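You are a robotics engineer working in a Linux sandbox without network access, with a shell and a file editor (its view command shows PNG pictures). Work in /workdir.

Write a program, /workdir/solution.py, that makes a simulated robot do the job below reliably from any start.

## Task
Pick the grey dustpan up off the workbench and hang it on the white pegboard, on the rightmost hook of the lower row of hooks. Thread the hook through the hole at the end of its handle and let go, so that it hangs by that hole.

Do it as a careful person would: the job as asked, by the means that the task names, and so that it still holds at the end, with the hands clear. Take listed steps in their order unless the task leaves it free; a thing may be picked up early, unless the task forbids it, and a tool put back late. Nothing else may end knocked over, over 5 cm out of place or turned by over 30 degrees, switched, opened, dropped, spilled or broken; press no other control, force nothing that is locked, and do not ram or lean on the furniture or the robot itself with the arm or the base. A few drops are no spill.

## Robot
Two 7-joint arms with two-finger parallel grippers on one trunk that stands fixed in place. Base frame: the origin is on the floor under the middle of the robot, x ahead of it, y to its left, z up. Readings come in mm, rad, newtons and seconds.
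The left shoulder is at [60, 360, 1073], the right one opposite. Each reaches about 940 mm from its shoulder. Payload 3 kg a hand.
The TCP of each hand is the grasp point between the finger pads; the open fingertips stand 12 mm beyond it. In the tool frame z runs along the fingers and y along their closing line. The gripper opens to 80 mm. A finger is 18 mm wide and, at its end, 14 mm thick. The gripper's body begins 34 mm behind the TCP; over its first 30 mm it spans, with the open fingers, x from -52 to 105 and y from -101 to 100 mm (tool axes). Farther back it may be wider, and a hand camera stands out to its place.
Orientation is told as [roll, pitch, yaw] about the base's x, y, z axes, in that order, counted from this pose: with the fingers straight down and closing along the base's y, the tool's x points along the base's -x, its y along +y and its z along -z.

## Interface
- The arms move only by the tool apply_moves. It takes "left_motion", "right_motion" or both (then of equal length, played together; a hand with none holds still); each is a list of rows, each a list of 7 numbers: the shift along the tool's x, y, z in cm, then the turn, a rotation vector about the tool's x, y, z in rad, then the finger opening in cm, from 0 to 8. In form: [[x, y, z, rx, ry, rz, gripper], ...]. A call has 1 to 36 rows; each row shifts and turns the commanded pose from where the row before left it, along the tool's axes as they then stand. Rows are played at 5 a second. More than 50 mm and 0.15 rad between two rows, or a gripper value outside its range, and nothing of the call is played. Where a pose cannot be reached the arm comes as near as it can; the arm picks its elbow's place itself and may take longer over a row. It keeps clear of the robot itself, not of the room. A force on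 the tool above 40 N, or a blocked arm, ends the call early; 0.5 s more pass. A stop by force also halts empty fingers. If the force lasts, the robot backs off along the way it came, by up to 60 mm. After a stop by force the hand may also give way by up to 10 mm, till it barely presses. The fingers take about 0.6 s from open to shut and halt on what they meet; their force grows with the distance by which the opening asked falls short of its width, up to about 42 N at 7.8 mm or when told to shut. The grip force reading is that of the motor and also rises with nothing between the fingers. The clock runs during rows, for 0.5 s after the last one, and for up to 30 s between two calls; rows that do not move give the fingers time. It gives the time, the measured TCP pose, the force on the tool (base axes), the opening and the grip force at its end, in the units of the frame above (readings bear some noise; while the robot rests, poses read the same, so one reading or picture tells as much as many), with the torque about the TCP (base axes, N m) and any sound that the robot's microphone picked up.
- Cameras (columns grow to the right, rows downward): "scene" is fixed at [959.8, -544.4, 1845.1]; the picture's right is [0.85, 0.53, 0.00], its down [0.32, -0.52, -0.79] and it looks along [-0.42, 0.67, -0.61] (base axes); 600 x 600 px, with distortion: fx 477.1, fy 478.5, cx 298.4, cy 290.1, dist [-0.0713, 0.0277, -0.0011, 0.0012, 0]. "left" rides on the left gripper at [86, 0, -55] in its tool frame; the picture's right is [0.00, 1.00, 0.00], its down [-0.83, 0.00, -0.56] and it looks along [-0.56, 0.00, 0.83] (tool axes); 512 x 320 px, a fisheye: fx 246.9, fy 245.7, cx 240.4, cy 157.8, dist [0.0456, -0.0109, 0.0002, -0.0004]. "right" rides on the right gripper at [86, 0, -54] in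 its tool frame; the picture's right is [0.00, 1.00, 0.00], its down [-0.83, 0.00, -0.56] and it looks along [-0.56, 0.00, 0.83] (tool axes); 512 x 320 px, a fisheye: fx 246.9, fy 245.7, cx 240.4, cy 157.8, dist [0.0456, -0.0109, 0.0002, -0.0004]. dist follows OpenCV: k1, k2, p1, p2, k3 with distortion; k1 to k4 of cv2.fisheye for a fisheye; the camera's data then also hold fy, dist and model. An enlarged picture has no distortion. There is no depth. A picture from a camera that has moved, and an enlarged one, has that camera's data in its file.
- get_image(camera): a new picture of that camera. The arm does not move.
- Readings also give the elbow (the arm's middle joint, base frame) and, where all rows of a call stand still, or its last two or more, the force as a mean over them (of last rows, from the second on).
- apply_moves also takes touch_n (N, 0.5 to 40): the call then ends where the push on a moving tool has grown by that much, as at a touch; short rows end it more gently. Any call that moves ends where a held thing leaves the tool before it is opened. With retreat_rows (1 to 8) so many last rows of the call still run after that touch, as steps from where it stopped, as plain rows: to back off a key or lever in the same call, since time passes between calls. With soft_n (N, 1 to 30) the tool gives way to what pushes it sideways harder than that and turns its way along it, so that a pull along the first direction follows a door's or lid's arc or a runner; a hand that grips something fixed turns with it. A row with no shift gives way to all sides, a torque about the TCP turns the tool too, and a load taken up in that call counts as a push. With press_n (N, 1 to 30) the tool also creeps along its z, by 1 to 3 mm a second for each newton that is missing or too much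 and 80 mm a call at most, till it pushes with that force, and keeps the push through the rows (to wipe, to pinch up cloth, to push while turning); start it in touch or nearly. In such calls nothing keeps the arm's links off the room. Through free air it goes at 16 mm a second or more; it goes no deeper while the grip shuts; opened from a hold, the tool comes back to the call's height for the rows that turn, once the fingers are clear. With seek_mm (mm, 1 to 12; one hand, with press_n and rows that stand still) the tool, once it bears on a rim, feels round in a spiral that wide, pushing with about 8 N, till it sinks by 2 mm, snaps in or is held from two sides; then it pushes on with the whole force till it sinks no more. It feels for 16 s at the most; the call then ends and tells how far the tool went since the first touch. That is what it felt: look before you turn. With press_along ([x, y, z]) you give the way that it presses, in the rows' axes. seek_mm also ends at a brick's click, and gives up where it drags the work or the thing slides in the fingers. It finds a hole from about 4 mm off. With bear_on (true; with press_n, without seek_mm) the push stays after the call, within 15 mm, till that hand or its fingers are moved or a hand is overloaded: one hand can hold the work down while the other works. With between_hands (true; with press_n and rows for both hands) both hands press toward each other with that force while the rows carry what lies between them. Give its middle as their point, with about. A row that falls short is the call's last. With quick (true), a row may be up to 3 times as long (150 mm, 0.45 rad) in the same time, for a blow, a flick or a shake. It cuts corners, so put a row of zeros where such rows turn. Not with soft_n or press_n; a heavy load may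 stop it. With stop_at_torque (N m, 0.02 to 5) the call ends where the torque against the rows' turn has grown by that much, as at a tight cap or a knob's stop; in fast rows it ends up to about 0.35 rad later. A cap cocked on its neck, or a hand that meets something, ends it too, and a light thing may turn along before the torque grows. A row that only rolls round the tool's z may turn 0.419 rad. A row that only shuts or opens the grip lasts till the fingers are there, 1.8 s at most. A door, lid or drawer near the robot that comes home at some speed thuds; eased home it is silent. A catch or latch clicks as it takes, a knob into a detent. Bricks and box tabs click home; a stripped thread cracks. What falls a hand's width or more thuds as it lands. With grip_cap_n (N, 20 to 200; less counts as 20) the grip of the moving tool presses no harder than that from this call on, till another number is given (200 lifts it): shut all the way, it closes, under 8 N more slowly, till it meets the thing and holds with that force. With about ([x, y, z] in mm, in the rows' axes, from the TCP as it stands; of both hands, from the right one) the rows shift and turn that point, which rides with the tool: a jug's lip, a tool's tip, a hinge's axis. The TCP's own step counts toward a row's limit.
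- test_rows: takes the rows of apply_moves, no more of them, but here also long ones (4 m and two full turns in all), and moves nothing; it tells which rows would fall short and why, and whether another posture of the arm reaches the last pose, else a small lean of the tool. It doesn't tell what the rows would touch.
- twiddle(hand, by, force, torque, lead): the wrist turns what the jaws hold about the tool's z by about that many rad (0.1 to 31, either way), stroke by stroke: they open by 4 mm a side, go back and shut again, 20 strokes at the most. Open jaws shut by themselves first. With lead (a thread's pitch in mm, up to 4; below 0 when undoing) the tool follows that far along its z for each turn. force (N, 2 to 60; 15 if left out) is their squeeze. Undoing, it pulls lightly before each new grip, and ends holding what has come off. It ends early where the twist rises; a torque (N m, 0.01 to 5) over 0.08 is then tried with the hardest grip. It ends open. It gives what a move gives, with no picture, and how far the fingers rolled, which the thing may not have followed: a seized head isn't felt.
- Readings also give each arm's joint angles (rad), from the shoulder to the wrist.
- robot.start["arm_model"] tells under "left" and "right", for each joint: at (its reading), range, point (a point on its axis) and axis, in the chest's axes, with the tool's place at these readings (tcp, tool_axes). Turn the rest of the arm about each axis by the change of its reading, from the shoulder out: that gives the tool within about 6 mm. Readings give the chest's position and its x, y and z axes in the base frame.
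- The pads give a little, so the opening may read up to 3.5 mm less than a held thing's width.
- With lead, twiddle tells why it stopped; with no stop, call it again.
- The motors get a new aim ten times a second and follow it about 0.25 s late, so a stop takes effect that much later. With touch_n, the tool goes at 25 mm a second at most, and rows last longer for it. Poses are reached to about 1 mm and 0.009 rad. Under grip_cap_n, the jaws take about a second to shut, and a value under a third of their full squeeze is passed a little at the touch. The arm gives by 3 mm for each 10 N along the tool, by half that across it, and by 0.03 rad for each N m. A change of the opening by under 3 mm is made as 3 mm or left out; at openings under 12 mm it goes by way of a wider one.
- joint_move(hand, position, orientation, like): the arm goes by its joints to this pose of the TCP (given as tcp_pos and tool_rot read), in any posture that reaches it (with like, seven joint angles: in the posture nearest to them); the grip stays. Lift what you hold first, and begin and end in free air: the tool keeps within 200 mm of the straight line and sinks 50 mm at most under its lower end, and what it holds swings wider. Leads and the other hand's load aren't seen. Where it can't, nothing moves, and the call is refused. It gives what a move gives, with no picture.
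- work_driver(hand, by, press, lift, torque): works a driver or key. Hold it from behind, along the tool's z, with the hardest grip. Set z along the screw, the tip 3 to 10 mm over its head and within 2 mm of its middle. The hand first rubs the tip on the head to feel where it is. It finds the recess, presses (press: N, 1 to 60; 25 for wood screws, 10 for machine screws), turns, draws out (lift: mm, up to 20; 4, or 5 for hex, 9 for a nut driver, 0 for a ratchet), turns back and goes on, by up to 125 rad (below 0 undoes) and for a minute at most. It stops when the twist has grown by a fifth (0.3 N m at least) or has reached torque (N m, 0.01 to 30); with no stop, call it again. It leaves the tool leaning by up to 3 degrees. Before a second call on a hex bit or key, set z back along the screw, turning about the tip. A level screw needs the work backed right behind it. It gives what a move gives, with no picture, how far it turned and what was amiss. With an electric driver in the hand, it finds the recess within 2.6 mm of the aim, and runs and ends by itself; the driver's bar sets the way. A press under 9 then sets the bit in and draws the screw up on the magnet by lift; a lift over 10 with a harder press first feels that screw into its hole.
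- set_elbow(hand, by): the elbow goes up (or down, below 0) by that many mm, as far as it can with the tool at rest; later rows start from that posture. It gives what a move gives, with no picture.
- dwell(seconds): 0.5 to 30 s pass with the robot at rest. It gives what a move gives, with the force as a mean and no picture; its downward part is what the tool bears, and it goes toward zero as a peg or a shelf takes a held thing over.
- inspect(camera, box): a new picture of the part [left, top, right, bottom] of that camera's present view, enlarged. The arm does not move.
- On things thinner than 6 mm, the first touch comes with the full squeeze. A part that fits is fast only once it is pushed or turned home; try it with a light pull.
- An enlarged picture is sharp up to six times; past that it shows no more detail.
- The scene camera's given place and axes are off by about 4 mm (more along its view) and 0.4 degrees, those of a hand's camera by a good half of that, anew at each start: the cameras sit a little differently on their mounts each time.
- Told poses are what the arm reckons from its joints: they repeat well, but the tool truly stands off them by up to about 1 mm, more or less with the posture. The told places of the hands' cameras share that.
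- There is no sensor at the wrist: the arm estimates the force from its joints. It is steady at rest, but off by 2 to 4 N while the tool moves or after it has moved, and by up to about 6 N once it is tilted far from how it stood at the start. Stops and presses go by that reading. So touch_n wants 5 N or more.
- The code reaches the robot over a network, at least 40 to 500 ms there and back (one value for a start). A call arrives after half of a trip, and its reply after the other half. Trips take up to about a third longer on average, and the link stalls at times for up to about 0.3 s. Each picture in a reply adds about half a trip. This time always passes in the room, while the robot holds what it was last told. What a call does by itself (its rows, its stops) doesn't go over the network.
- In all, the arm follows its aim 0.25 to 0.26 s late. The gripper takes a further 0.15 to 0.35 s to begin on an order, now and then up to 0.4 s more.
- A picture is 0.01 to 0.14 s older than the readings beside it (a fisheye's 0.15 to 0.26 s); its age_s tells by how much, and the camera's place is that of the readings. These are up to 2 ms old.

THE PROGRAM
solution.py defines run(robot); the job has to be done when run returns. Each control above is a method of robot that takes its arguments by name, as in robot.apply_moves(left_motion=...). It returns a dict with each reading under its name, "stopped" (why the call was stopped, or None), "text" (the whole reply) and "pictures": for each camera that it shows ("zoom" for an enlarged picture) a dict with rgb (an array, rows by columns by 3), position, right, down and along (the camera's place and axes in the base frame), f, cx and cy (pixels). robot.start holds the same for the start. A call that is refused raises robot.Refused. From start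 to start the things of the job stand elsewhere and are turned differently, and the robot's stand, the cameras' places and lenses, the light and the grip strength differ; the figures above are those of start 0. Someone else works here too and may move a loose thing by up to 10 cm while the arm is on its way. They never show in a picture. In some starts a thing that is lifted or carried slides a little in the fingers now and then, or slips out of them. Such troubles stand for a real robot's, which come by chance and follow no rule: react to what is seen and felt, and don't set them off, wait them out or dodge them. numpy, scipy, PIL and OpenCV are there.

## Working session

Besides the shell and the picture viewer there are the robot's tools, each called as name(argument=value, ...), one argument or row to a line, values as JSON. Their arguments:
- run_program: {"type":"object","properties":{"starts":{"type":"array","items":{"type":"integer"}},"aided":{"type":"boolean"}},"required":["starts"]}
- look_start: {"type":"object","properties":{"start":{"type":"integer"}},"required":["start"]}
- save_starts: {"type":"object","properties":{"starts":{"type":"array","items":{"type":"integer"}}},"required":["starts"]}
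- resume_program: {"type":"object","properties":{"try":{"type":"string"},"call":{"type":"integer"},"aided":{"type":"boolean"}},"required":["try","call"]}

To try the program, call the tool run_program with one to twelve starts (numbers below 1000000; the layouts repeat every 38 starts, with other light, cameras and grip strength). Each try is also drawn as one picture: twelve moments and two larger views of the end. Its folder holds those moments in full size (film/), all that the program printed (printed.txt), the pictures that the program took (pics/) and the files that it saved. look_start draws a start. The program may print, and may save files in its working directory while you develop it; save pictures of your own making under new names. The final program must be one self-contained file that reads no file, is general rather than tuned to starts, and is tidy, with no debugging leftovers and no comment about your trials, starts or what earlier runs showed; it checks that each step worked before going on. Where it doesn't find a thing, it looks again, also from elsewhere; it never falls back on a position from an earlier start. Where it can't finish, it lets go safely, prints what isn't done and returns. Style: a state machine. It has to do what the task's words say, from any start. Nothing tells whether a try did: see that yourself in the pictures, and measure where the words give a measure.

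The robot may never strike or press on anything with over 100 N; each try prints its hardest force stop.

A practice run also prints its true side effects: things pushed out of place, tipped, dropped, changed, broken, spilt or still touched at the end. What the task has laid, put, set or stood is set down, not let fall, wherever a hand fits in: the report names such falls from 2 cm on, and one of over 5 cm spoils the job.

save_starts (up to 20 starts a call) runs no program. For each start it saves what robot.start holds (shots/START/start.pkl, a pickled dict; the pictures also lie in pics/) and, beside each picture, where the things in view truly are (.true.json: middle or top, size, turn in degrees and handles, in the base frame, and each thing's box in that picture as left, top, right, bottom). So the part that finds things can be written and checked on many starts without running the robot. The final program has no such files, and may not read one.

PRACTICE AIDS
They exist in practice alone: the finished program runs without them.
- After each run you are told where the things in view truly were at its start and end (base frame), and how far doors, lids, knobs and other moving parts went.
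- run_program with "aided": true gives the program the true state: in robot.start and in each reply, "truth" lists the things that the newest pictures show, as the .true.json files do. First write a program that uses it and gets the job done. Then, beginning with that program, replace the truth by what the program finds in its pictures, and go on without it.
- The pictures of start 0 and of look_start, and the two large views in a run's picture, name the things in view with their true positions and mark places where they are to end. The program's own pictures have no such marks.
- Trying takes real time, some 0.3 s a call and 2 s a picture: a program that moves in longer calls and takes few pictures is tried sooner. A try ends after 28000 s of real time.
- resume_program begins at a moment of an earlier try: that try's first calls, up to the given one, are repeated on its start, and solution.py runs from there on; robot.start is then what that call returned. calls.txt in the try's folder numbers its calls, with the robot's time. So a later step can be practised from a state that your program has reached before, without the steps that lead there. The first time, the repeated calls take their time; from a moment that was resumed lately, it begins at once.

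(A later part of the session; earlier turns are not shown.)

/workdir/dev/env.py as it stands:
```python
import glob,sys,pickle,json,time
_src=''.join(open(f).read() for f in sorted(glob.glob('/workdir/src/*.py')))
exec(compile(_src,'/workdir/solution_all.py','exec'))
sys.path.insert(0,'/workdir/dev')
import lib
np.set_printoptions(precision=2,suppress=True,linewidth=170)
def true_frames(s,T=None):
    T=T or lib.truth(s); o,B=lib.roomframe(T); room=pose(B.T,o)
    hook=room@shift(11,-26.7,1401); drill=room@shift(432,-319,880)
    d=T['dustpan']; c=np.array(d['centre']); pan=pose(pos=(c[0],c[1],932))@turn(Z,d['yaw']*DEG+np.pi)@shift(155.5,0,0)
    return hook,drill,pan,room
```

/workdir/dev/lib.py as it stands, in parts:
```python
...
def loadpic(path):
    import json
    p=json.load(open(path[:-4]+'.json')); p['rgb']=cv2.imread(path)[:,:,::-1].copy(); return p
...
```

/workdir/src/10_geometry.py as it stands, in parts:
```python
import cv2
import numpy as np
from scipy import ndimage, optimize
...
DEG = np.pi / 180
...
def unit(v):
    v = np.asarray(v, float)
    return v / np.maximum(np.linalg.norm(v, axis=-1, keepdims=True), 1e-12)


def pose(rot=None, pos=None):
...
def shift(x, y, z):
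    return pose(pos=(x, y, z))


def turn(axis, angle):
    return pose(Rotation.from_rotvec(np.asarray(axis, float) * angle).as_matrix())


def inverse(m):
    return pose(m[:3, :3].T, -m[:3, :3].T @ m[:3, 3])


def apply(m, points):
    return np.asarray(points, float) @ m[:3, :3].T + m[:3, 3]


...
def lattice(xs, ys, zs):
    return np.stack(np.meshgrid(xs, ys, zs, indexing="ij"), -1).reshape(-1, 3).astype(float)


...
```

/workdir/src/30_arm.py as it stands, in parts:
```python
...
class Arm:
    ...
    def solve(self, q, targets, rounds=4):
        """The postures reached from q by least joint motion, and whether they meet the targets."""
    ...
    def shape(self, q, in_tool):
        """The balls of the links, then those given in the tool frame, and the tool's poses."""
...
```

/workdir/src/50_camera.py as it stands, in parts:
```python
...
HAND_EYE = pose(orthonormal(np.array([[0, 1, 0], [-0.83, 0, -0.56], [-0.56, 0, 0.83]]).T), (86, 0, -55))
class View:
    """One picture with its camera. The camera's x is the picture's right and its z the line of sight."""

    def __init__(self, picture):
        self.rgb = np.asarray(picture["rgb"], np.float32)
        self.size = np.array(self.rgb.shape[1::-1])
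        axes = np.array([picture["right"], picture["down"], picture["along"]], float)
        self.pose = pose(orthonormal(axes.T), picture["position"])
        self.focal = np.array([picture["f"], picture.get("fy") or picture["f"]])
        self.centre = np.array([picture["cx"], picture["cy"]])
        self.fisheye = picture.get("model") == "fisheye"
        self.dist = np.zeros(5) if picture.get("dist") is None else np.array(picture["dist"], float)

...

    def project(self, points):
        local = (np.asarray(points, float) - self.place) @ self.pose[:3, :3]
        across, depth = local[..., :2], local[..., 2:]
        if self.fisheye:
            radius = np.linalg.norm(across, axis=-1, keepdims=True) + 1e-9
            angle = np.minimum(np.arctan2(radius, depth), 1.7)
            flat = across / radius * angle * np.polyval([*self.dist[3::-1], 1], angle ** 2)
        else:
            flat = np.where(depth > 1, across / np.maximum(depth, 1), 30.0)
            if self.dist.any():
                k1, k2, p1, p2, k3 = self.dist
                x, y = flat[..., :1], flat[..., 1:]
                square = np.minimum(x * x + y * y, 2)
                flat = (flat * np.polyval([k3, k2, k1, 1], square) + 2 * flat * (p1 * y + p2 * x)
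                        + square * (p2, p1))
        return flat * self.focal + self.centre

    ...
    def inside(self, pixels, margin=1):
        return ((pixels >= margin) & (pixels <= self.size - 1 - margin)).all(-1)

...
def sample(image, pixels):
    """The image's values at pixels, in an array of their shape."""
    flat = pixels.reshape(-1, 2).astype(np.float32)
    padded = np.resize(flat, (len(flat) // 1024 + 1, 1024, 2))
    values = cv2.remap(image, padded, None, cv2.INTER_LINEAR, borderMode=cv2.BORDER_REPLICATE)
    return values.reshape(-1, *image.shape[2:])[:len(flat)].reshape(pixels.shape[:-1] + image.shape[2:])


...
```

View /workdir/dev/a.jpg

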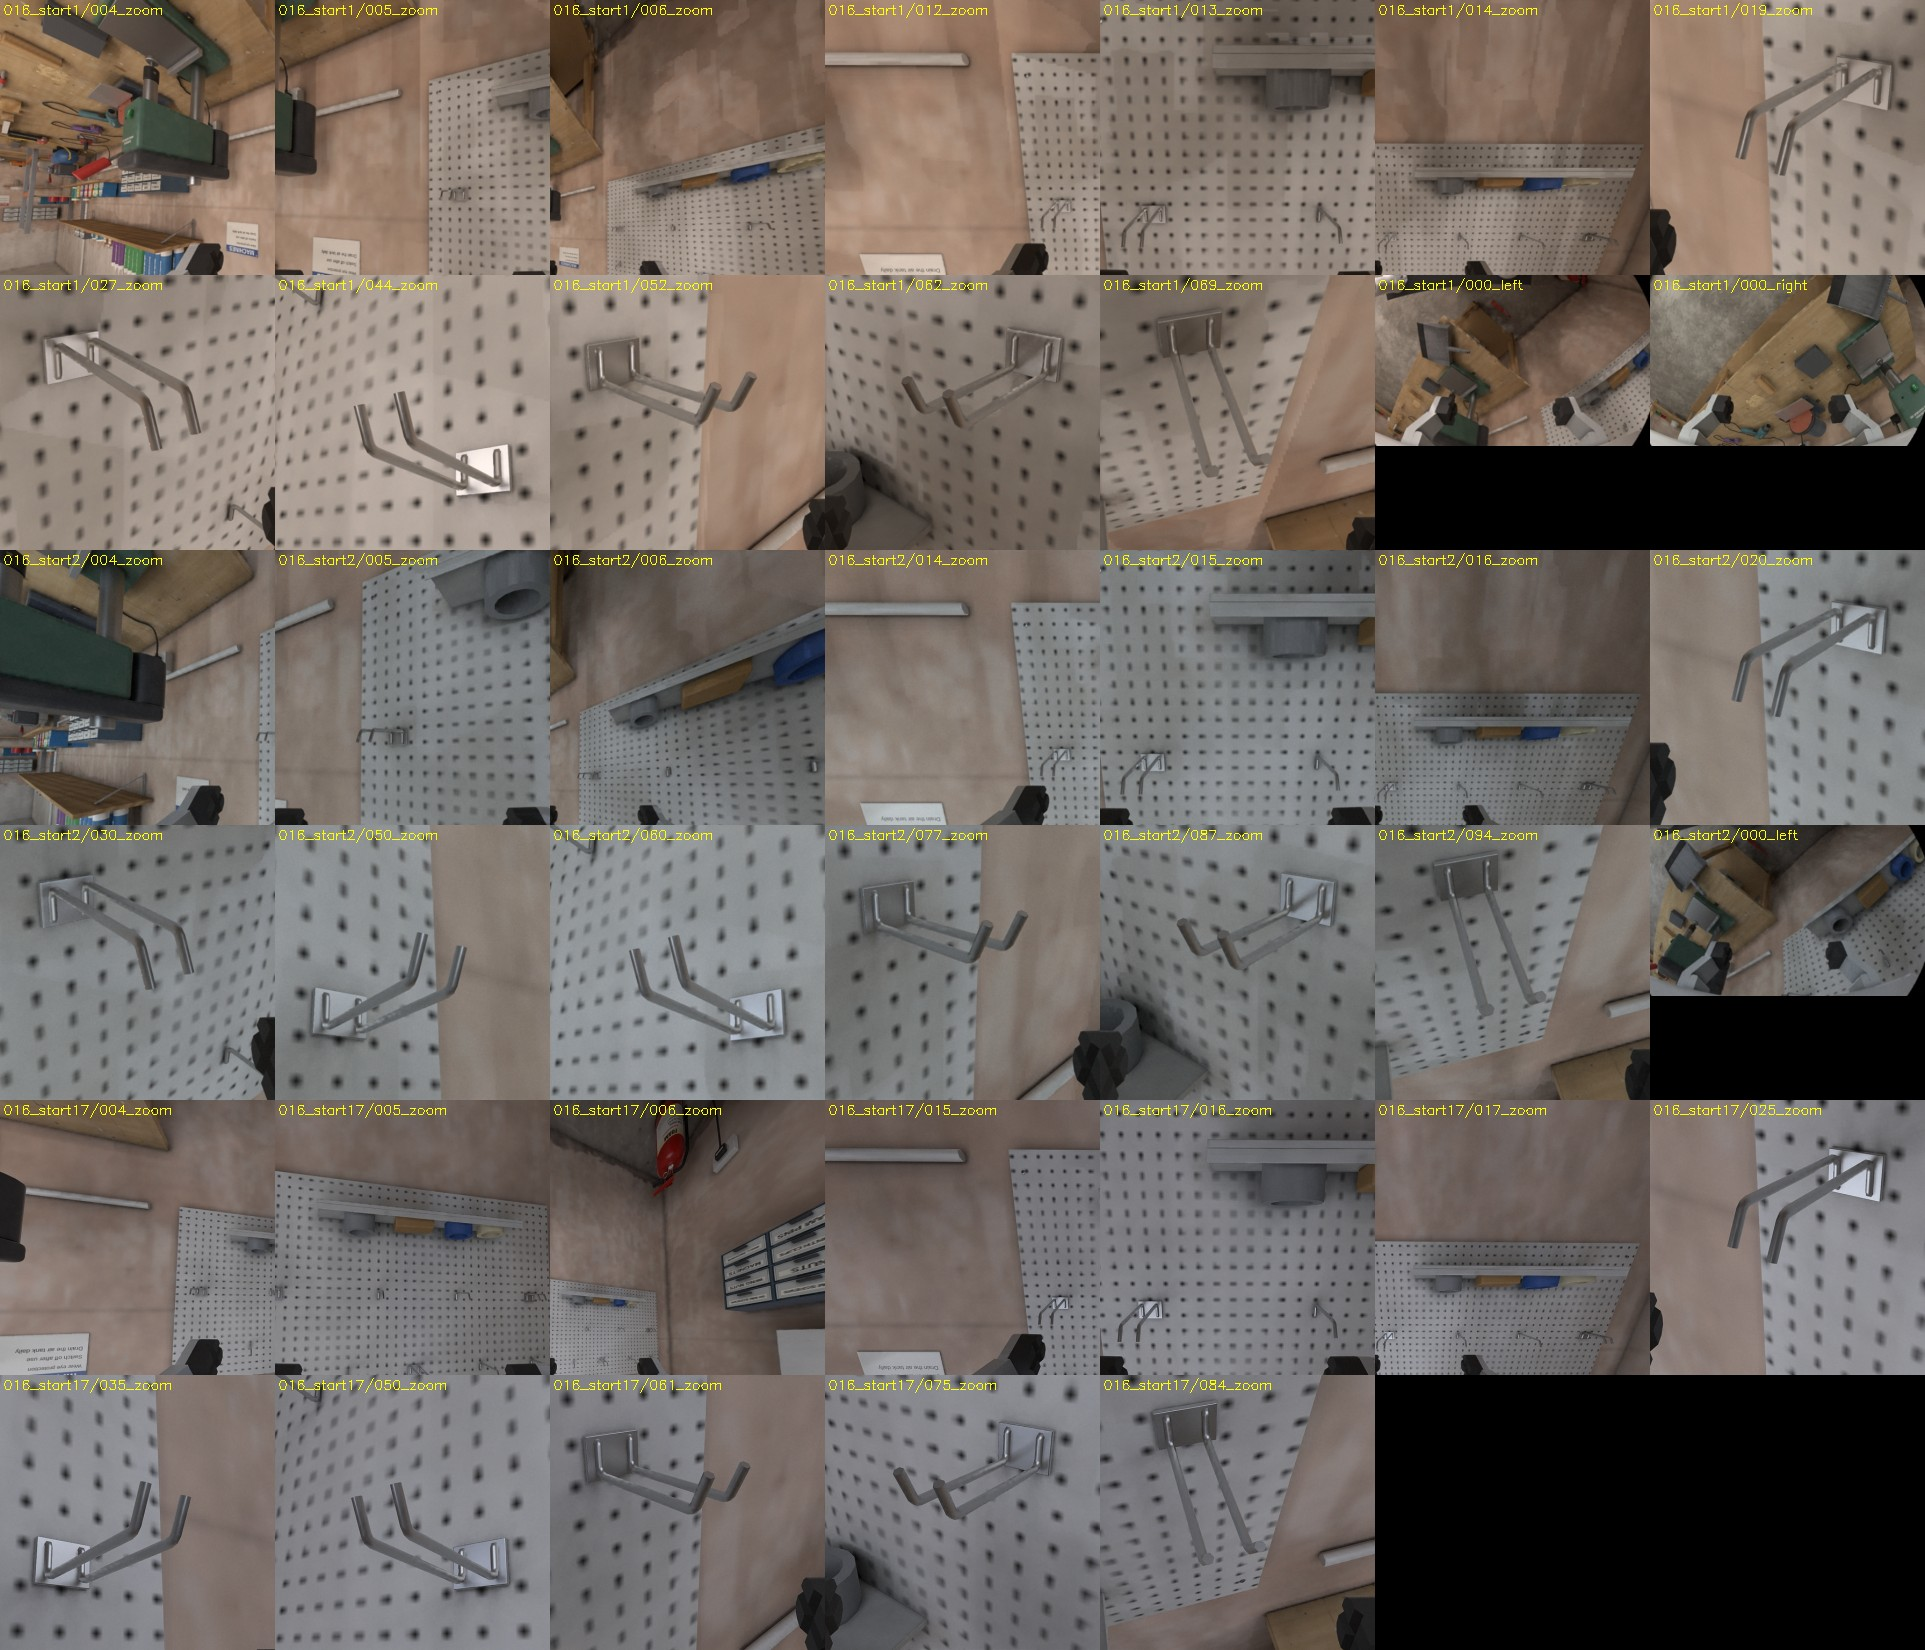

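```bash
cd /workdir && cat > src/55_edges.py <<'E'


# ------------------------------------------------------------------ fitting outlines to pictures

def edge(corners, step, facing=(0, 0, 0), radii=0.0):
    """Short pieces along a line: both ends' place and radii, and the side it can be seen from."""
    corners = np.asarray(corners, float)
    knots = np.c_[corners, np.broadcast_to(radii, corners.shape)]
    pieces = []
    for a, b in zip(knots, knots[1:]):
        ends = np.linspace(a, b, 1 + max(1, round(np.linalg.norm(b - a) / step)))
        pieces.append(np.c_[ends[:-1], ends[1:], np.tile(facing, (len(ends) - 1, 1))])
    return np.vstack(pieces)


def tube(corners, radii, step):
    """Both sides of a round bar."""
    return np.vstack([edge(corners, step, radii=side * np.asarray(radii)) for side in (1, -1)])


def seen_from(outline, place):
    """Both ends of each piece as a camera at place sees them, and whether the piece faces it."""
    ends = outline[:, :12].reshape(-1, 2, 6)
    centres, radii = ends[..., :3], ends[..., 3:]
    sight = centres[:, 0] - place
    stretched = radii * unit(np.cross(centres[:, 1] - centres[:, 0], sight))[:, None]
    return centres + np.abs(radii) * unit(stretched), (outline[:, 12:] * sight).sum(1) <= 0


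def drawn(outline, view, frame):
    """The pieces' middles and normals in the picture, and which of them are in view."""
    ends, facing = seen_from(outline, apply(inverse(frame), view.place))
    pixels = view.project(apply(frame, ends))
    middles, along = pixels.mean(1), pixels[:, 1] - pixels[:, 0]
    shown = facing & view.inside(middles, 4) & ~view.hides(apply(frame, ends[:, 0]))
    return middles, unit(along)[:, ::-1] * (1, -1), shown


def slopes(rgb, blur):
    """The doubled direction of the edge at each pixel, scaled by its strength, and that strength."""
    smooth = cv2.GaussianBlur(np.log(rgb + 8), (0, 0), blur)
    dx, dy = (cv2.Sobel(smooth, -1, *order, scale=blur / 8) for order in ((1, 0), (0, 1)))
    return np.dstack([(dx * dx - dy * dy).mean(2), (2 * dx * dy).mean(2), (dx * dx + dy * dy).mean(2)])


FAINT_EDGE = 0.012


def edge_field(rgb, blur, tolerance):
    """Like the directions of slopes, but all clear edges count alike, and so do near misses."""
    field = slopes(rgb, blur)
    return cv2.GaussianBlur(field[..., :2] / (field[..., 2:] + FAINT_EDGE ** 2), (0, 0), tolerance)


def doubled(normals):
    return np.stack([normals[..., 0] ** 2 - normals[..., 1] ** 2, 2 * normals[..., 0] * normals[..., 1]], -1)


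def nearest_edges(view, middles, normals, reach):
    """For each piece, the offset of the likeliest edge that runs like it, and how clear that is (0 to 1)."""
    offsets = np.arange(-np.ceil(2 * reach + 1), np.ceil(2 * reach + 1) + 0.1, 0.5)
    field = sample(view.slopes, middles[:, None] + offsets[:, None] * normals[:, None])
    along = (field[..., :2] * doubled(normals)[:, None]).sum(-1)
    strength = np.sqrt(np.maximum(along, 0))
    clear = np.maximum(along / (field[..., 2] + FAINT_EDGE ** 2), 0) ** 2
    before, here, after = strength[:, :-2], strength[:, 1:-1], strength[:, 2:]
    worth = ((here >= before) & (here > after)) * clear[:, 1:-1] * np.exp(-0.5 * (offsets[1:-1] / reach) ** 2)
    best = np.arange(len(middles)), (worth * here ** 0.3).argmax(1)
    fine = 0.25 * (after - before)[best] / np.maximum((2 * here - before - after)[best], 1e-9)
    return offsets[1:-1][best[1]] + np.clip(fine, -0.25, 0.25), worth[best]


def fit_outline(outline, views, frames, spread, reaches, start=None):
    """Finds the parameters for which frames(parameters), one for each view, lay the outline on the
    pictures' edges. spread is how far each may lie from zero, reaches how far to look for edges, in mm,
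    round by round. Gives the parameters and, for each view, the share of the outline that is met."""
    spread = np.asarray(spread, float)
    values = np.zeros(len(spread)) if start is None else np.array(start, float)
    for reach in reaches:
        now = frames(values)
        nudged = [frames(values + 0.01 * change) for change in np.diag(spread)]
        rows, wanted, weights, shares = [], [], [], []
        for i, view in enumerate(views):
            middles, normals, shown = drawn(outline, view, now[i])
            if shown.sum() < 5:
                shares.append(0.0)
                continue
            part, middles, normals = outline[shown], middles[shown], normals[shown]
            per_mm = view.focal[0] / np.median(np.linalg.norm(apply(now[i], part[:, :3]) - view.place, axis=1))
            pixels = max(reach * per_mm, 1.2)
            offsets, worth = nearest_edges(view, middles, normals, pixels)
            ends = seen_from(part, apply(inverse(now[i]), view.place))[0]
            moved = np.array([view.project(apply(other[i], ends)).mean(1) for other in nudged]) - middles
            rows.append((moved * normals).sum(-1).T * 100 / pixels)
            wanted.append(offsets / pixels)
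            weights.append(worth)
            shares.append(worth.mean())
        if not rows:
            break
        rows, wanted, weights = np.vstack(rows), np.concatenate(wanted), np.concatenate(weights)
        step = np.zeros(len(spread))
        for scale in (2, 1, 0.5):
            heavy = rows.T * weights / (1 + ((wanted - rows @ step) / scale) ** 2)
            step = np.linalg.solve(heavy @ rows + np.eye(len(spread)), heavy @ wanted - values / spread)
        values = values + step * spread
    return values, np.array(shares)


def best_shift(outline, view, frame, reach, depths=(0,)):
    """The shift of frame, up to reach across the line of sight and by one of depths along it, that
    lays the outline best on the picture's edges."""
    middle = apply(frame, outline[:, :3].mean(0))
    per_mm = view.focal[0] / np.linalg.norm(middle - view.place)
    pitch = max(0.8, 1.5 / per_mm)
    field = edge_field(view.rgb, 1.5, 0.7 * pitch * per_mm)
    steps = np.arange(-reach, reach + pitch, pitch)
    across = lattice(steps, steps, [0]) @ view.pose[:3, :3].T
    best = (-np.inf, np.zeros(3))
    for depth in depths:
        deeper = depth * unit(middle - view.place)
        middles, normals, shown = drawn(outline, view, pose(pos=deeper) @ frame)
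        slides = view.project(middle + deeper + across) - view.project(middle + deeper)
        scores = (sample(field, slides[:, None] + middles[shown]) * doubled(normals[shown])).sum((1, 2))
        best = max(best, (scores.max(), deeper + across[scores.argmax()]), key=lambda found: found[0])
    return best[1]


def nudge(values):
    """A small motion: a shift and, if given, a rotation vector."""
    return pose(Rotation.from_rotvec(values[3:6]).as_matrix() if len(values) > 3 else None, values[:3])
E
python - <<'E'
s=open('/workdir/src/50_camera.py').read()
s=s.replace('''    def __init__(self, picture):
''','''    def __init__(self, picture, cover=np.zeros((0, 4))):
        self.cover = cover
''')
s=s.replace('''    def project(self, points):''','''    @cached_property
    def slopes(self):
        return slopes(self.rgb, 1.3)

    def hides(self, points):
        """Whether a part of the robot stands between the camera and each of the points."""
        sight = np.asarray(points, float) - self.place
        length = np.linalg.norm(sight, axis=-1, keepdims=True)
        centres = self.cover[:, :3] - self.place
        along = sight / length @ centres.T
        return ((along > 0) & (along < length)
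                & ((centres ** 2).sum(1) - along ** 2 < self.cover[:, 3] ** 2)).any(-1)

    def project(self, points):''')
open('/workdir/src/50_camera.py','w').write(s)
s=open('/workdir/src/10_geometry.py').read()
s=s.replace("import cv2\n","from functools import cached_property\n\nimport cv2\n")
open('/workdir/src/10_geometry.py','w').write(s)
E
cat >> dev/env.py <<'E'
def V(path): return View(lib.loadpic(path))
def show(items,cols,w,out='/workdir/dev/a.jpg'):
    I=[]
    for it in items:
        v=it[0]; k=w/v.size[0]; im=cv2.resize(np.clip(v.rgb[...,::-1],0,255).astype(np.uint8),None,fx=k,fy=k,interpolation=cv2.INTER_AREA if k<1 else cv2.INTER_CUBIC)
        for e in it[1:]:
            if isinstance(e,str): cv2.putText(im,e,(3,14),0,.5,(0,255,255),1); continue
            if isinstance(e,tuple):
                m,n,s=drawn(e[0],v,e[1]); P=m[s]; col=e[2] if len(e)>2 else (0,0,255)
            else: P=e; col=(0,255,0)
            for p in P:
                if np.abs(p).max()<5000: cv2.circle(im,tuple(int(x) for x in((p+.5)*k-.5)*16),18,col,-1,cv2.LINE_AA,4)
        I.append(im)
    rows=[]
    for k in range(0,len(I),cols):
        r=I[k:k+cols]; h=max(i.shape[0] for i in r); r=np.hstack([np.pad(i,((0,h-i.shape[0]),(0,0),(0,0))) for i in r]); rows.append(np.pad(r,((0,0),(0,cols*w-r.shape[1]),(0,0))))
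    cv2.imwrite(out,np.vstack(rows),[1,88])
def zooms(run): return sorted(glob.glob(f'/workdir/runs/{run}/pics/*_zoom.png'))
E
cat > dev/t13.py <<'E'
# fit dimensions of the hook and the handle
from env import *
def shape_fit(make,p0,views,frames,spread,reaches):
    p=np.zeros(len(spread)); spread=np.array(spread,float); n=len(p0)
    for reach in reaches:
        R=[];W=[];w=[]
        def draw(p): 
            o=make(p0+p[:n]); return [drawn(o,v,f) for v,f in zip(views,frames(p[n:]))]
        d0=draw(p); dn=[draw(p+.01*c) for c in np.diag(spread)]
        for i,v in enumerate(views):
            m,nr,s=d0[i]; px=max(1.2,reach*v.focal[0]/np.linalg.norm(frames(p[n:])[i][:3,3]-v.place))
            off,worth=nearest_edges(v,m[s],nr[s],px)
            R.append(np.array([((d[i][0]-m)*nr).sum(1)[s] for d in dn]).T*100/px); W.append(off/px); w.append(worth)
        R=np.vstack(R);W=np.concatenate(W);w=np.concatenate(w); st=np.zeros(len(p))
        for sc in(2,1,.5):
            H=R.T*w/(1+((W-R@st)/sc)**2); st=np.linalg.solve(H@R+np.eye(len(p)),H@W-p/spread)
        p+=st*spread
    print('share',w.mean()); return p0+p[:n],p[n:]
def fixed(corners,counts,radii=0.0,facing=(0,0,0)):
    corners=np.asarray(corners,float); k=np.c_[corners,np.broadcast_to(radii,corners.shape)]; o=[]
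    for a,b,c in zip(k,k[1:],counts):
        e=np.linspace(a,b,c+1); o.append(np.c_[e[:-1],e[1:],np.tile(facing,(c,1))])
    return np.vstack(o)
def ftube(c,n,r): return np.vstack([fixed(c,n,s*np.asarray(r)) for s in(1,-1)])
if __name__=='__main__':
  def make(p):
    gap_,r,rise,L,dz,py,x0,x1,z0,z1=p; d=np.array([0,-np.cos(rise),np.sin(rise)]); o=[]
    for x in(0,-gap_):
        s=np.array([x,0,0]); o+=[ftube([s+3*d,s+(L-1)*d],[8],r),ftube([s+np.array([0,79,dz])*.05,s+np.array([0,79,dz])*.9],[24],r),fixed([s+L*d-X*1.2,s+L*d+X*1.2],[2])]
    o.append(fixed([(x0,py,z0),(x0,py,z1),(x1,py,z1),(x1,py,z0),(x0,py,z0)],[8,10,8,10]))
    return np.vstack(o)
  p0=np.array([22,2.5,64*DEG,19.6,-3.7,81.5,-29,7,-8.5,18.5]); items=[]
  for run,s in(('016_start1',1),('016_start2',2),('016_start17',17)):
    vs=[V(f) for f in zooms(run)[6:]]; hook=true_frames(s)[0]
    fr=lambda q:[v.pose@inverse(nudge(q[6:]))@inverse(v.pose)@hook@nudge(q[:6]) for v in vs]
    p,q=shape_fit(make,p0,vs,fr,[1,.3,.05,1,1,2,1,1,1,1]+[3,3,3,.001,.001,.02]+[3,3,3,.005,.005,.005],[3,3,2,2,1.5,1,1,.7,.5,.5,.4])
    print(p,p[2]/DEG,q[:3],q[3:6]/DEG,q[6:9],q[9:]/DEG)
    items+=[(v,(make(p),f)) for v,f in list(zip(vs,fr(q)))[-4:]]
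  show(items,4,480)
E
cd dev && time python t13.py
```

```text
share 0.6445256951404603
[ 22.09   2.38   1.15  20.15  -4.93  82.36 -29.64   6.3   -9.04  18.1 ] 65.85619603405964 [ 0.68 -1.41  1.47] [-0.01  0.02  0.3 ] [-0.19 -2.96  1.86] [-0.22 -0.17 -0.12]
share 0.6481476821974957
[ 22.05   2.37   1.13  19.8   -5.46  82.48 -28.66   6.92  -9.08  18.33] 65.01665798723144 [ 0.4  -1.12  1.91] [-0.01 -0.02 -0.05] [-0.29  2.97 -0.56] [ 0.33  0.32 -0.14]
share 0.6559696400451025
[ 22.03   0.02   1.14  19.12  -5.01  84.21 -28.35   6.56  -8.01  19.47] 65.21688223771872 [-0.56 -1.09  0.47] [0.   0.   0.02] [-0.24 -0.08  0.92] [-0.35  0.3   0.04]
real	0m3.011s
user	0m2.799s
sys	0m0.209s
```

View /workdir/dev/a.jpg

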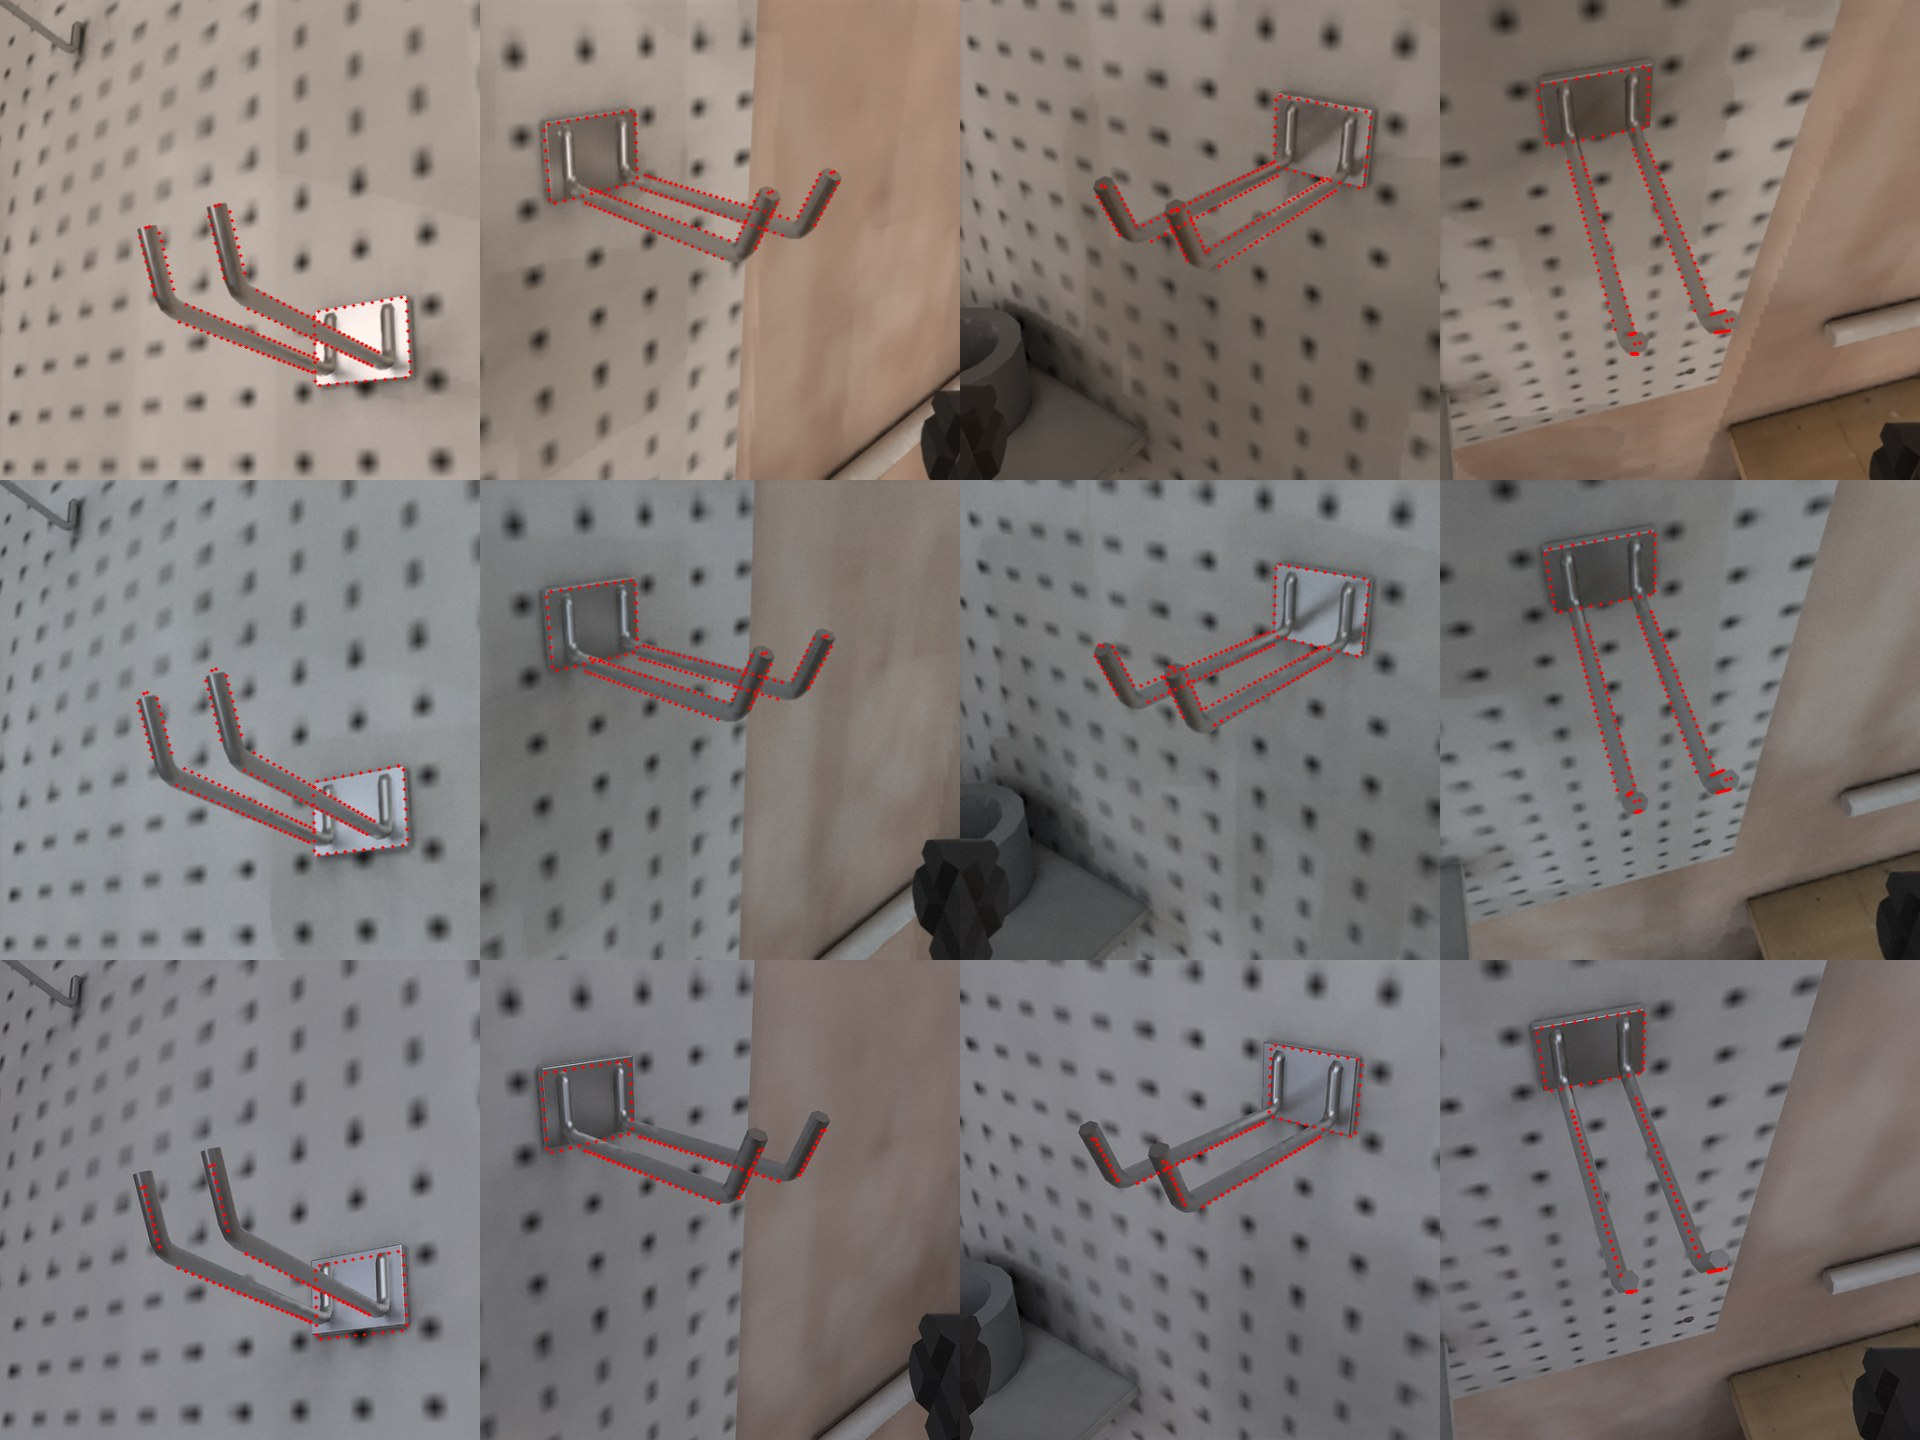

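```bash
cd /workdir/dev && cat > t14.py <<'E'
from t13 import *
def make(p):
    gap_,r,rise,L,dz,py,x0,x1,z0,z1=p; d=np.array([0,-np.cos(rise),np.sin(rise)]); o=[]
    for x in(0,-gap_):
        s=np.array([x,0,0]); o+=[ftube([s+3*d,s+(L-1)*d],[8],r),ftube([s+np.array([0,79,dz])*.05,s+np.array([0,79,dz])*.9],[24],r),fixed([s+L*d-X*1.2,s+L*d+X*1.2],[2],facing=-d)]
    o.append(fixed([(x0,py,z0),(x0,py,z1),(x1,py,z1),(x1,py,z0),(x0,py,z0)],[8,10,8,10]))
    return np.vstack(o)
p0=np.array([22,2.4,65*DEG,19.8,-5,82.3,-29,7,-9,18.3]); items=[]
for run,s in(('016_start1',1),('016_start2',2),('016_start17',17)):
    vs=[V(f) for f in zooms(run)[6:]]; hook=true_frames(s)[0]@shift(0,-1,1.5)
    sh=[best_shift(make(p0),v,hook,8,(-4,0,4)) for v in vs]; print(np.array([a@v.pose[:3,:3] for a,v in zip(sh,vs)]).T)
    fr=lambda q:[pose(pos=sh[i]+q[3+3*i:6+3*i])@hook@nudge(np.r_[0,0,0,q[:3]]) for i,v in enumerate(vs)]
    p,q=shape_fit(make,p0,vs,fr,[1,.3,.05,1,1,2,1,1,1,1]+[.005,.005,.02]+[2]*3*len(vs),[1,1,.7,.5,.5,.4,.4,.3])
    print(p,p[2]/DEG,q[:3]/DEG)
# handle
xs=[13.2,8.2,5.5,0,-10,-25,-40,-55,-70,-85,-100,-112]
def make(p):
    p=p.reshape(3,-1); return ftube(np.c_[xs,np.zeros(len(xs)),p[0]],[6,3,4,6,8,8,8,8,8,8,6],np.c_[np.zeros(len(xs)),p[1],p[2]])
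w=np.array([1.5,8.8,10,10.2,10.3,10.7,11,11,11,11,11,10.5]); p0=np.r_[np.array(xs)*.095-1,w,w*.85]
vs=[V(f) for f in zooms('013_start34')[:10]]; pan=true_frames(34)[2]@shift(1.8,1,0)
for v in vs:
    v.cover=np.c_[apply(v.pose@inverse(HAND_EYE),np.zeros((0,3))),np.zeros(0)]
fr=lambda q:[pose(pos=q[1+3*i:4+3*i])@pan@turn(Z,q[0]) for i,v in enumerate(vs)]
p,q=shape_fit(make,p0,vs,fr,[3]*12+[1]*12+[2]*12+[.01]+[.3]*30,[1.5,1.5,1,1,.7,.5,.5,.4,.4,.3])
print(np.array(xs));print(p.reshape(3,-1),q)
show([(v,(make(p),f)) for v,f in list(zip(vs,fr(q)))],5,384)
E
python t14.py
```

```text
[[ 1.53  0.07 -0.    0.88  0.74  1.64]
 [ 1.64  2.45  1.6   2.47  1.67  2.55]
 [-4.   -4.    0.   -4.   -4.   -4.  ]]
share 0.7351253184008935
[ 21.94   2.35   1.15  20.    -5.08  82.02 -29.04   6.5   -8.85  18.2 ] 66.01492207712276 [0.04 0.31 0.06]
[[-1.6  -0.8  -0.8  -0.   -0.09 -0.   -0.  ]
 [-1.6  -1.6  -2.4  -1.6  -2.48 -1.6  -2.4 ]
 [ 0.   -0.    0.    0.    4.    0.    0.  ]]
share 0.7238810213863455
[ 22.08   2.38   1.15  20.07  -5.15  82.3  -28.71   6.75  -8.94  18.24] 65.7023168214903 [ 0.1  -0.21  0.1 ]
[[-2.4  -1.6  -1.6  -1.71 -2.4  -2.4 ]
 [-3.2  -2.4  -2.4  -2.44 -2.4  -2.4 ]
 [-0.    0.    0.    4.    0.    0.  ]]
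share 0.7762229072799322
[ 22.22   2.43   1.14  20.41  -4.88  82.75 -29.17   6.75  -8.65  18.6 ] 65.55467667711062 [0.1  0.12 0.09]
share 0.7817032719925358
[  13.2    8.2    5.5    0.   -10.   -25.   -40.   -55.   -70.   -85.  -100.  -112. ]
[[ -1.87  -2.71  -2.98  -2.47  -4.31  -5.85  -6.64  -7.83  -8.88 -11.3  -12.68 -12.85]
 [  2.25   9.04  10.17  10.27  10.69  11.13  11.47  11.7   11.74  11.74  11.42  10.85]
 [  1.15   7.82  10.49  10.2   13.99  12.87  14.02  13.83  12.43   9.61   9.78   9.18]] [ 0.   -0.02 -0.04 -0.03 -0.11 -0.24 -0.07 -0.29 -0.18 -0.01 -0.42 -0.21  0.14  0.1   0.25 -0.08 -0.03  0.11 -0.06 -0.18 -0.23 -0.05 -0.22 -0.19 -0.15 -0.66 -0.61  0.02
 -0.01 -0.15  0.05]
```

View /workdir/dev/a.jpg

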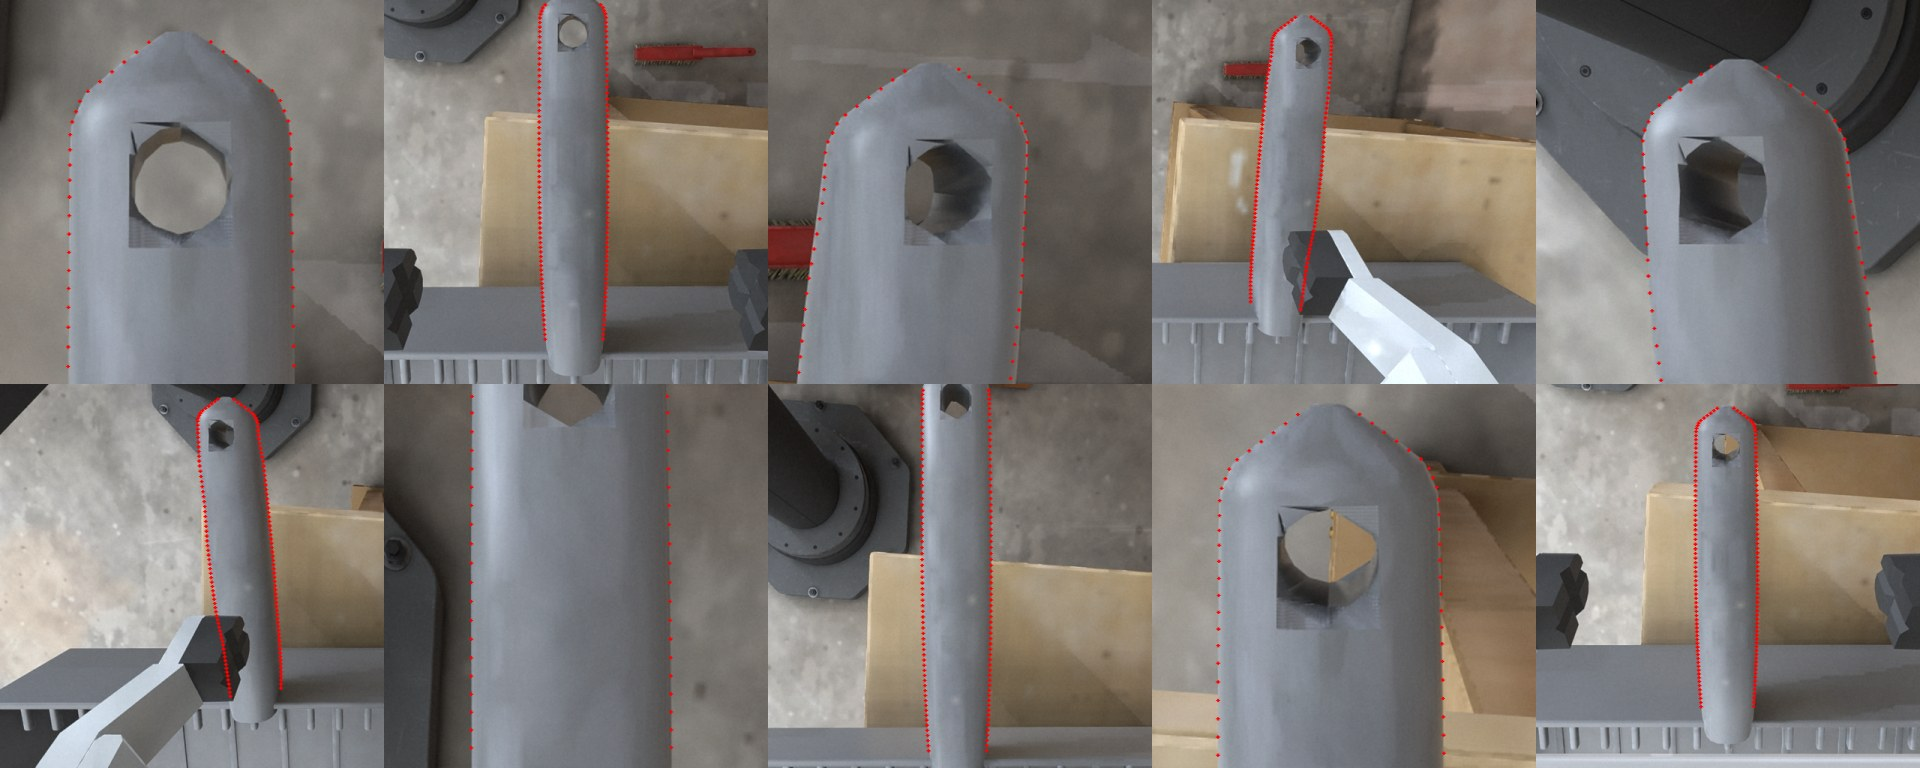

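```bash
cd /workdir/dev && cat > t15.py <<'E'
from t13 import *
HX=np.array([13.2,8.2,5.5,0,-25,-55,-85,-110]); HW=np.array([2.25,9.0,10.15,10.3,11.1,11.7,11.75,11.0])
H=ftube(np.c_[HX,0*HX,HX*.093],[6,3,4,12,12,12,8],np.c_[0*HX,HW,HW*1.05])
names='back lip lipin half rim floor kink endx endz liph backz hx hr hz r0 r1 rw rz'.split()
def make(p):
    back,lip,lipin,half,rim,floor,kink,endx,endz,liph,backz,hx,hr,hz,r0,r1,rw,rz=p; o=[H]
    o+=[fixed([(lip,-liph,floor+1),(lip,liph,floor+1)],[24]),fixed([(lipin,-115,floor+3),(lipin,115,floor+3)],[24])]
    for s in(1,-1):
        o+=[fixed([(back,s*half,rim),(kink,s*half,rim),(endx,s*half,endz)],[6,16]),fixed([(back,s*half,floor),(endx,s*half,floor)],[20],facing=(0,s,0)),
            fixed([(back,s*15,backz),(back,s*half,backz)],[14]),fixed([(back,s*15,floor),(back,s*half,floor)],[14],facing=(1,0,0)),fixed([(back,s*half,floor),(back,s*half,rim)],[6],facing=(1,s,0))]
    a=np.linspace(0,2*np.pi,21); o+=[fixed(np.c_[hx+hr*np.cos(a),hr*np.sin(a),hz+0*a],[1]*20),fixed([(r0,rw,rz),(r0,-rw,rz),(r1,-rw,rz),(r1,rw,rz),(r0,rw,rz)],[5]*4)]
    return np.vstack(o)
p0=np.array([-112.5,-327,-284,122,-2,-52,-162,-315,-45,120,-4,0,4.2,0,-5.9,5,4.5,6.5])
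vs=[];grp=[];P=[]
for g,(run,s) in enumerate((('014_start0',0),('014_start5',5),('014_start12',12),('013_start34',34))):
    P.append(true_frames(s)[2]@shift(1.5,0,0)); z=zooms(run)
    fs=z[:3]+[f.replace('_zoom','_right' if s==12 else '_left') for f in []] if g<3 else z
    if g<3: fs+=sorted(glob.glob(f'/workdir/runs/{run}/pics/*_{"right" if s==12 else "left"}.png'))[1:4]
    for f in fs: vs.append(V(f)); grp.append(g)
sh=[]
for g in range(4):
    i=grp.index(g); sh.append(best_shift(make(p0),vs[i+(g==3)],P[g],8,(-4,-2,0,2,4)))
print(np.array(sh))
fr=lambda q:[pose(pos=sh[g]+q[6*g:6*g+3]+q[24+3*i:27+3*i])@P[g]@nudge(np.r_[0,0,0,q[6*g+3:6*g+6]]) for i,g in enumerate(grp)]
p,q=shape_fit(make,p0,vs,fr,[3,3,3,2,3,3,5,5,3,2,3,1,.5,3,1,1,.5,3]+[3,3,3,.004,.004,.02]*4+[.3]*3*len(vs),[2,2,1.5,1.5,1,1,.7,.5,.5,.4,.4])
print(dict(zip(names,p.round(1)))); print(q[:24].reshape(4,6)*[1,1,1,57,57,57]+np.c_[sh,np.zeros((4,3))])
F=fr(q); show([(vs[i],(make(p),F[i])) for i in(0,1,2,8,12,14,28,29,30,3,15,11)],4,480)
E
python t15.py
```

```text
[[-0.46 -1.31 -2.43]
 [-1.3   1.77  0.52]
 [-0.38 -0.05 -1.91]
 [-1.33 -0.95 -1.85]]
share 0.7150043280738281
{'back': np.float64(-111.7), 'lip': np.float64(-326.6), 'lipin': np.float64(-282.3), 'half': np.float64(119.2), 'rim': np.float64(-1.3), 'floor': np.float64(-52.0), 'kink': np.float64(-163.0), 'endx': np.float64(-315.3), 'endz': np.float64(-44.6), 'liph': np.float64(120.0), 'backz': np.float64(-4.3), 'hx': np.float64(0.0), 'hr': np.float64(4.1), 'hz': np.float64(5.1), 'r0': np.float64(-5.6), 'r1': np.float64(5.1), 'rw': np.float64(4.5), 'rz': np.float64(7.5)}
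[[ 0.12  0.07 -2.87  0.01  0.09  0.73]
 [-1.14  0.86  3.58 -0.02  0.04 -0.01]
 [-0.4  -0.32 -0.36 -0.21  0.03 -0.67]
 [-0.89 -0.92 -2.88 -0.12  0.44  0.3 ]]
```

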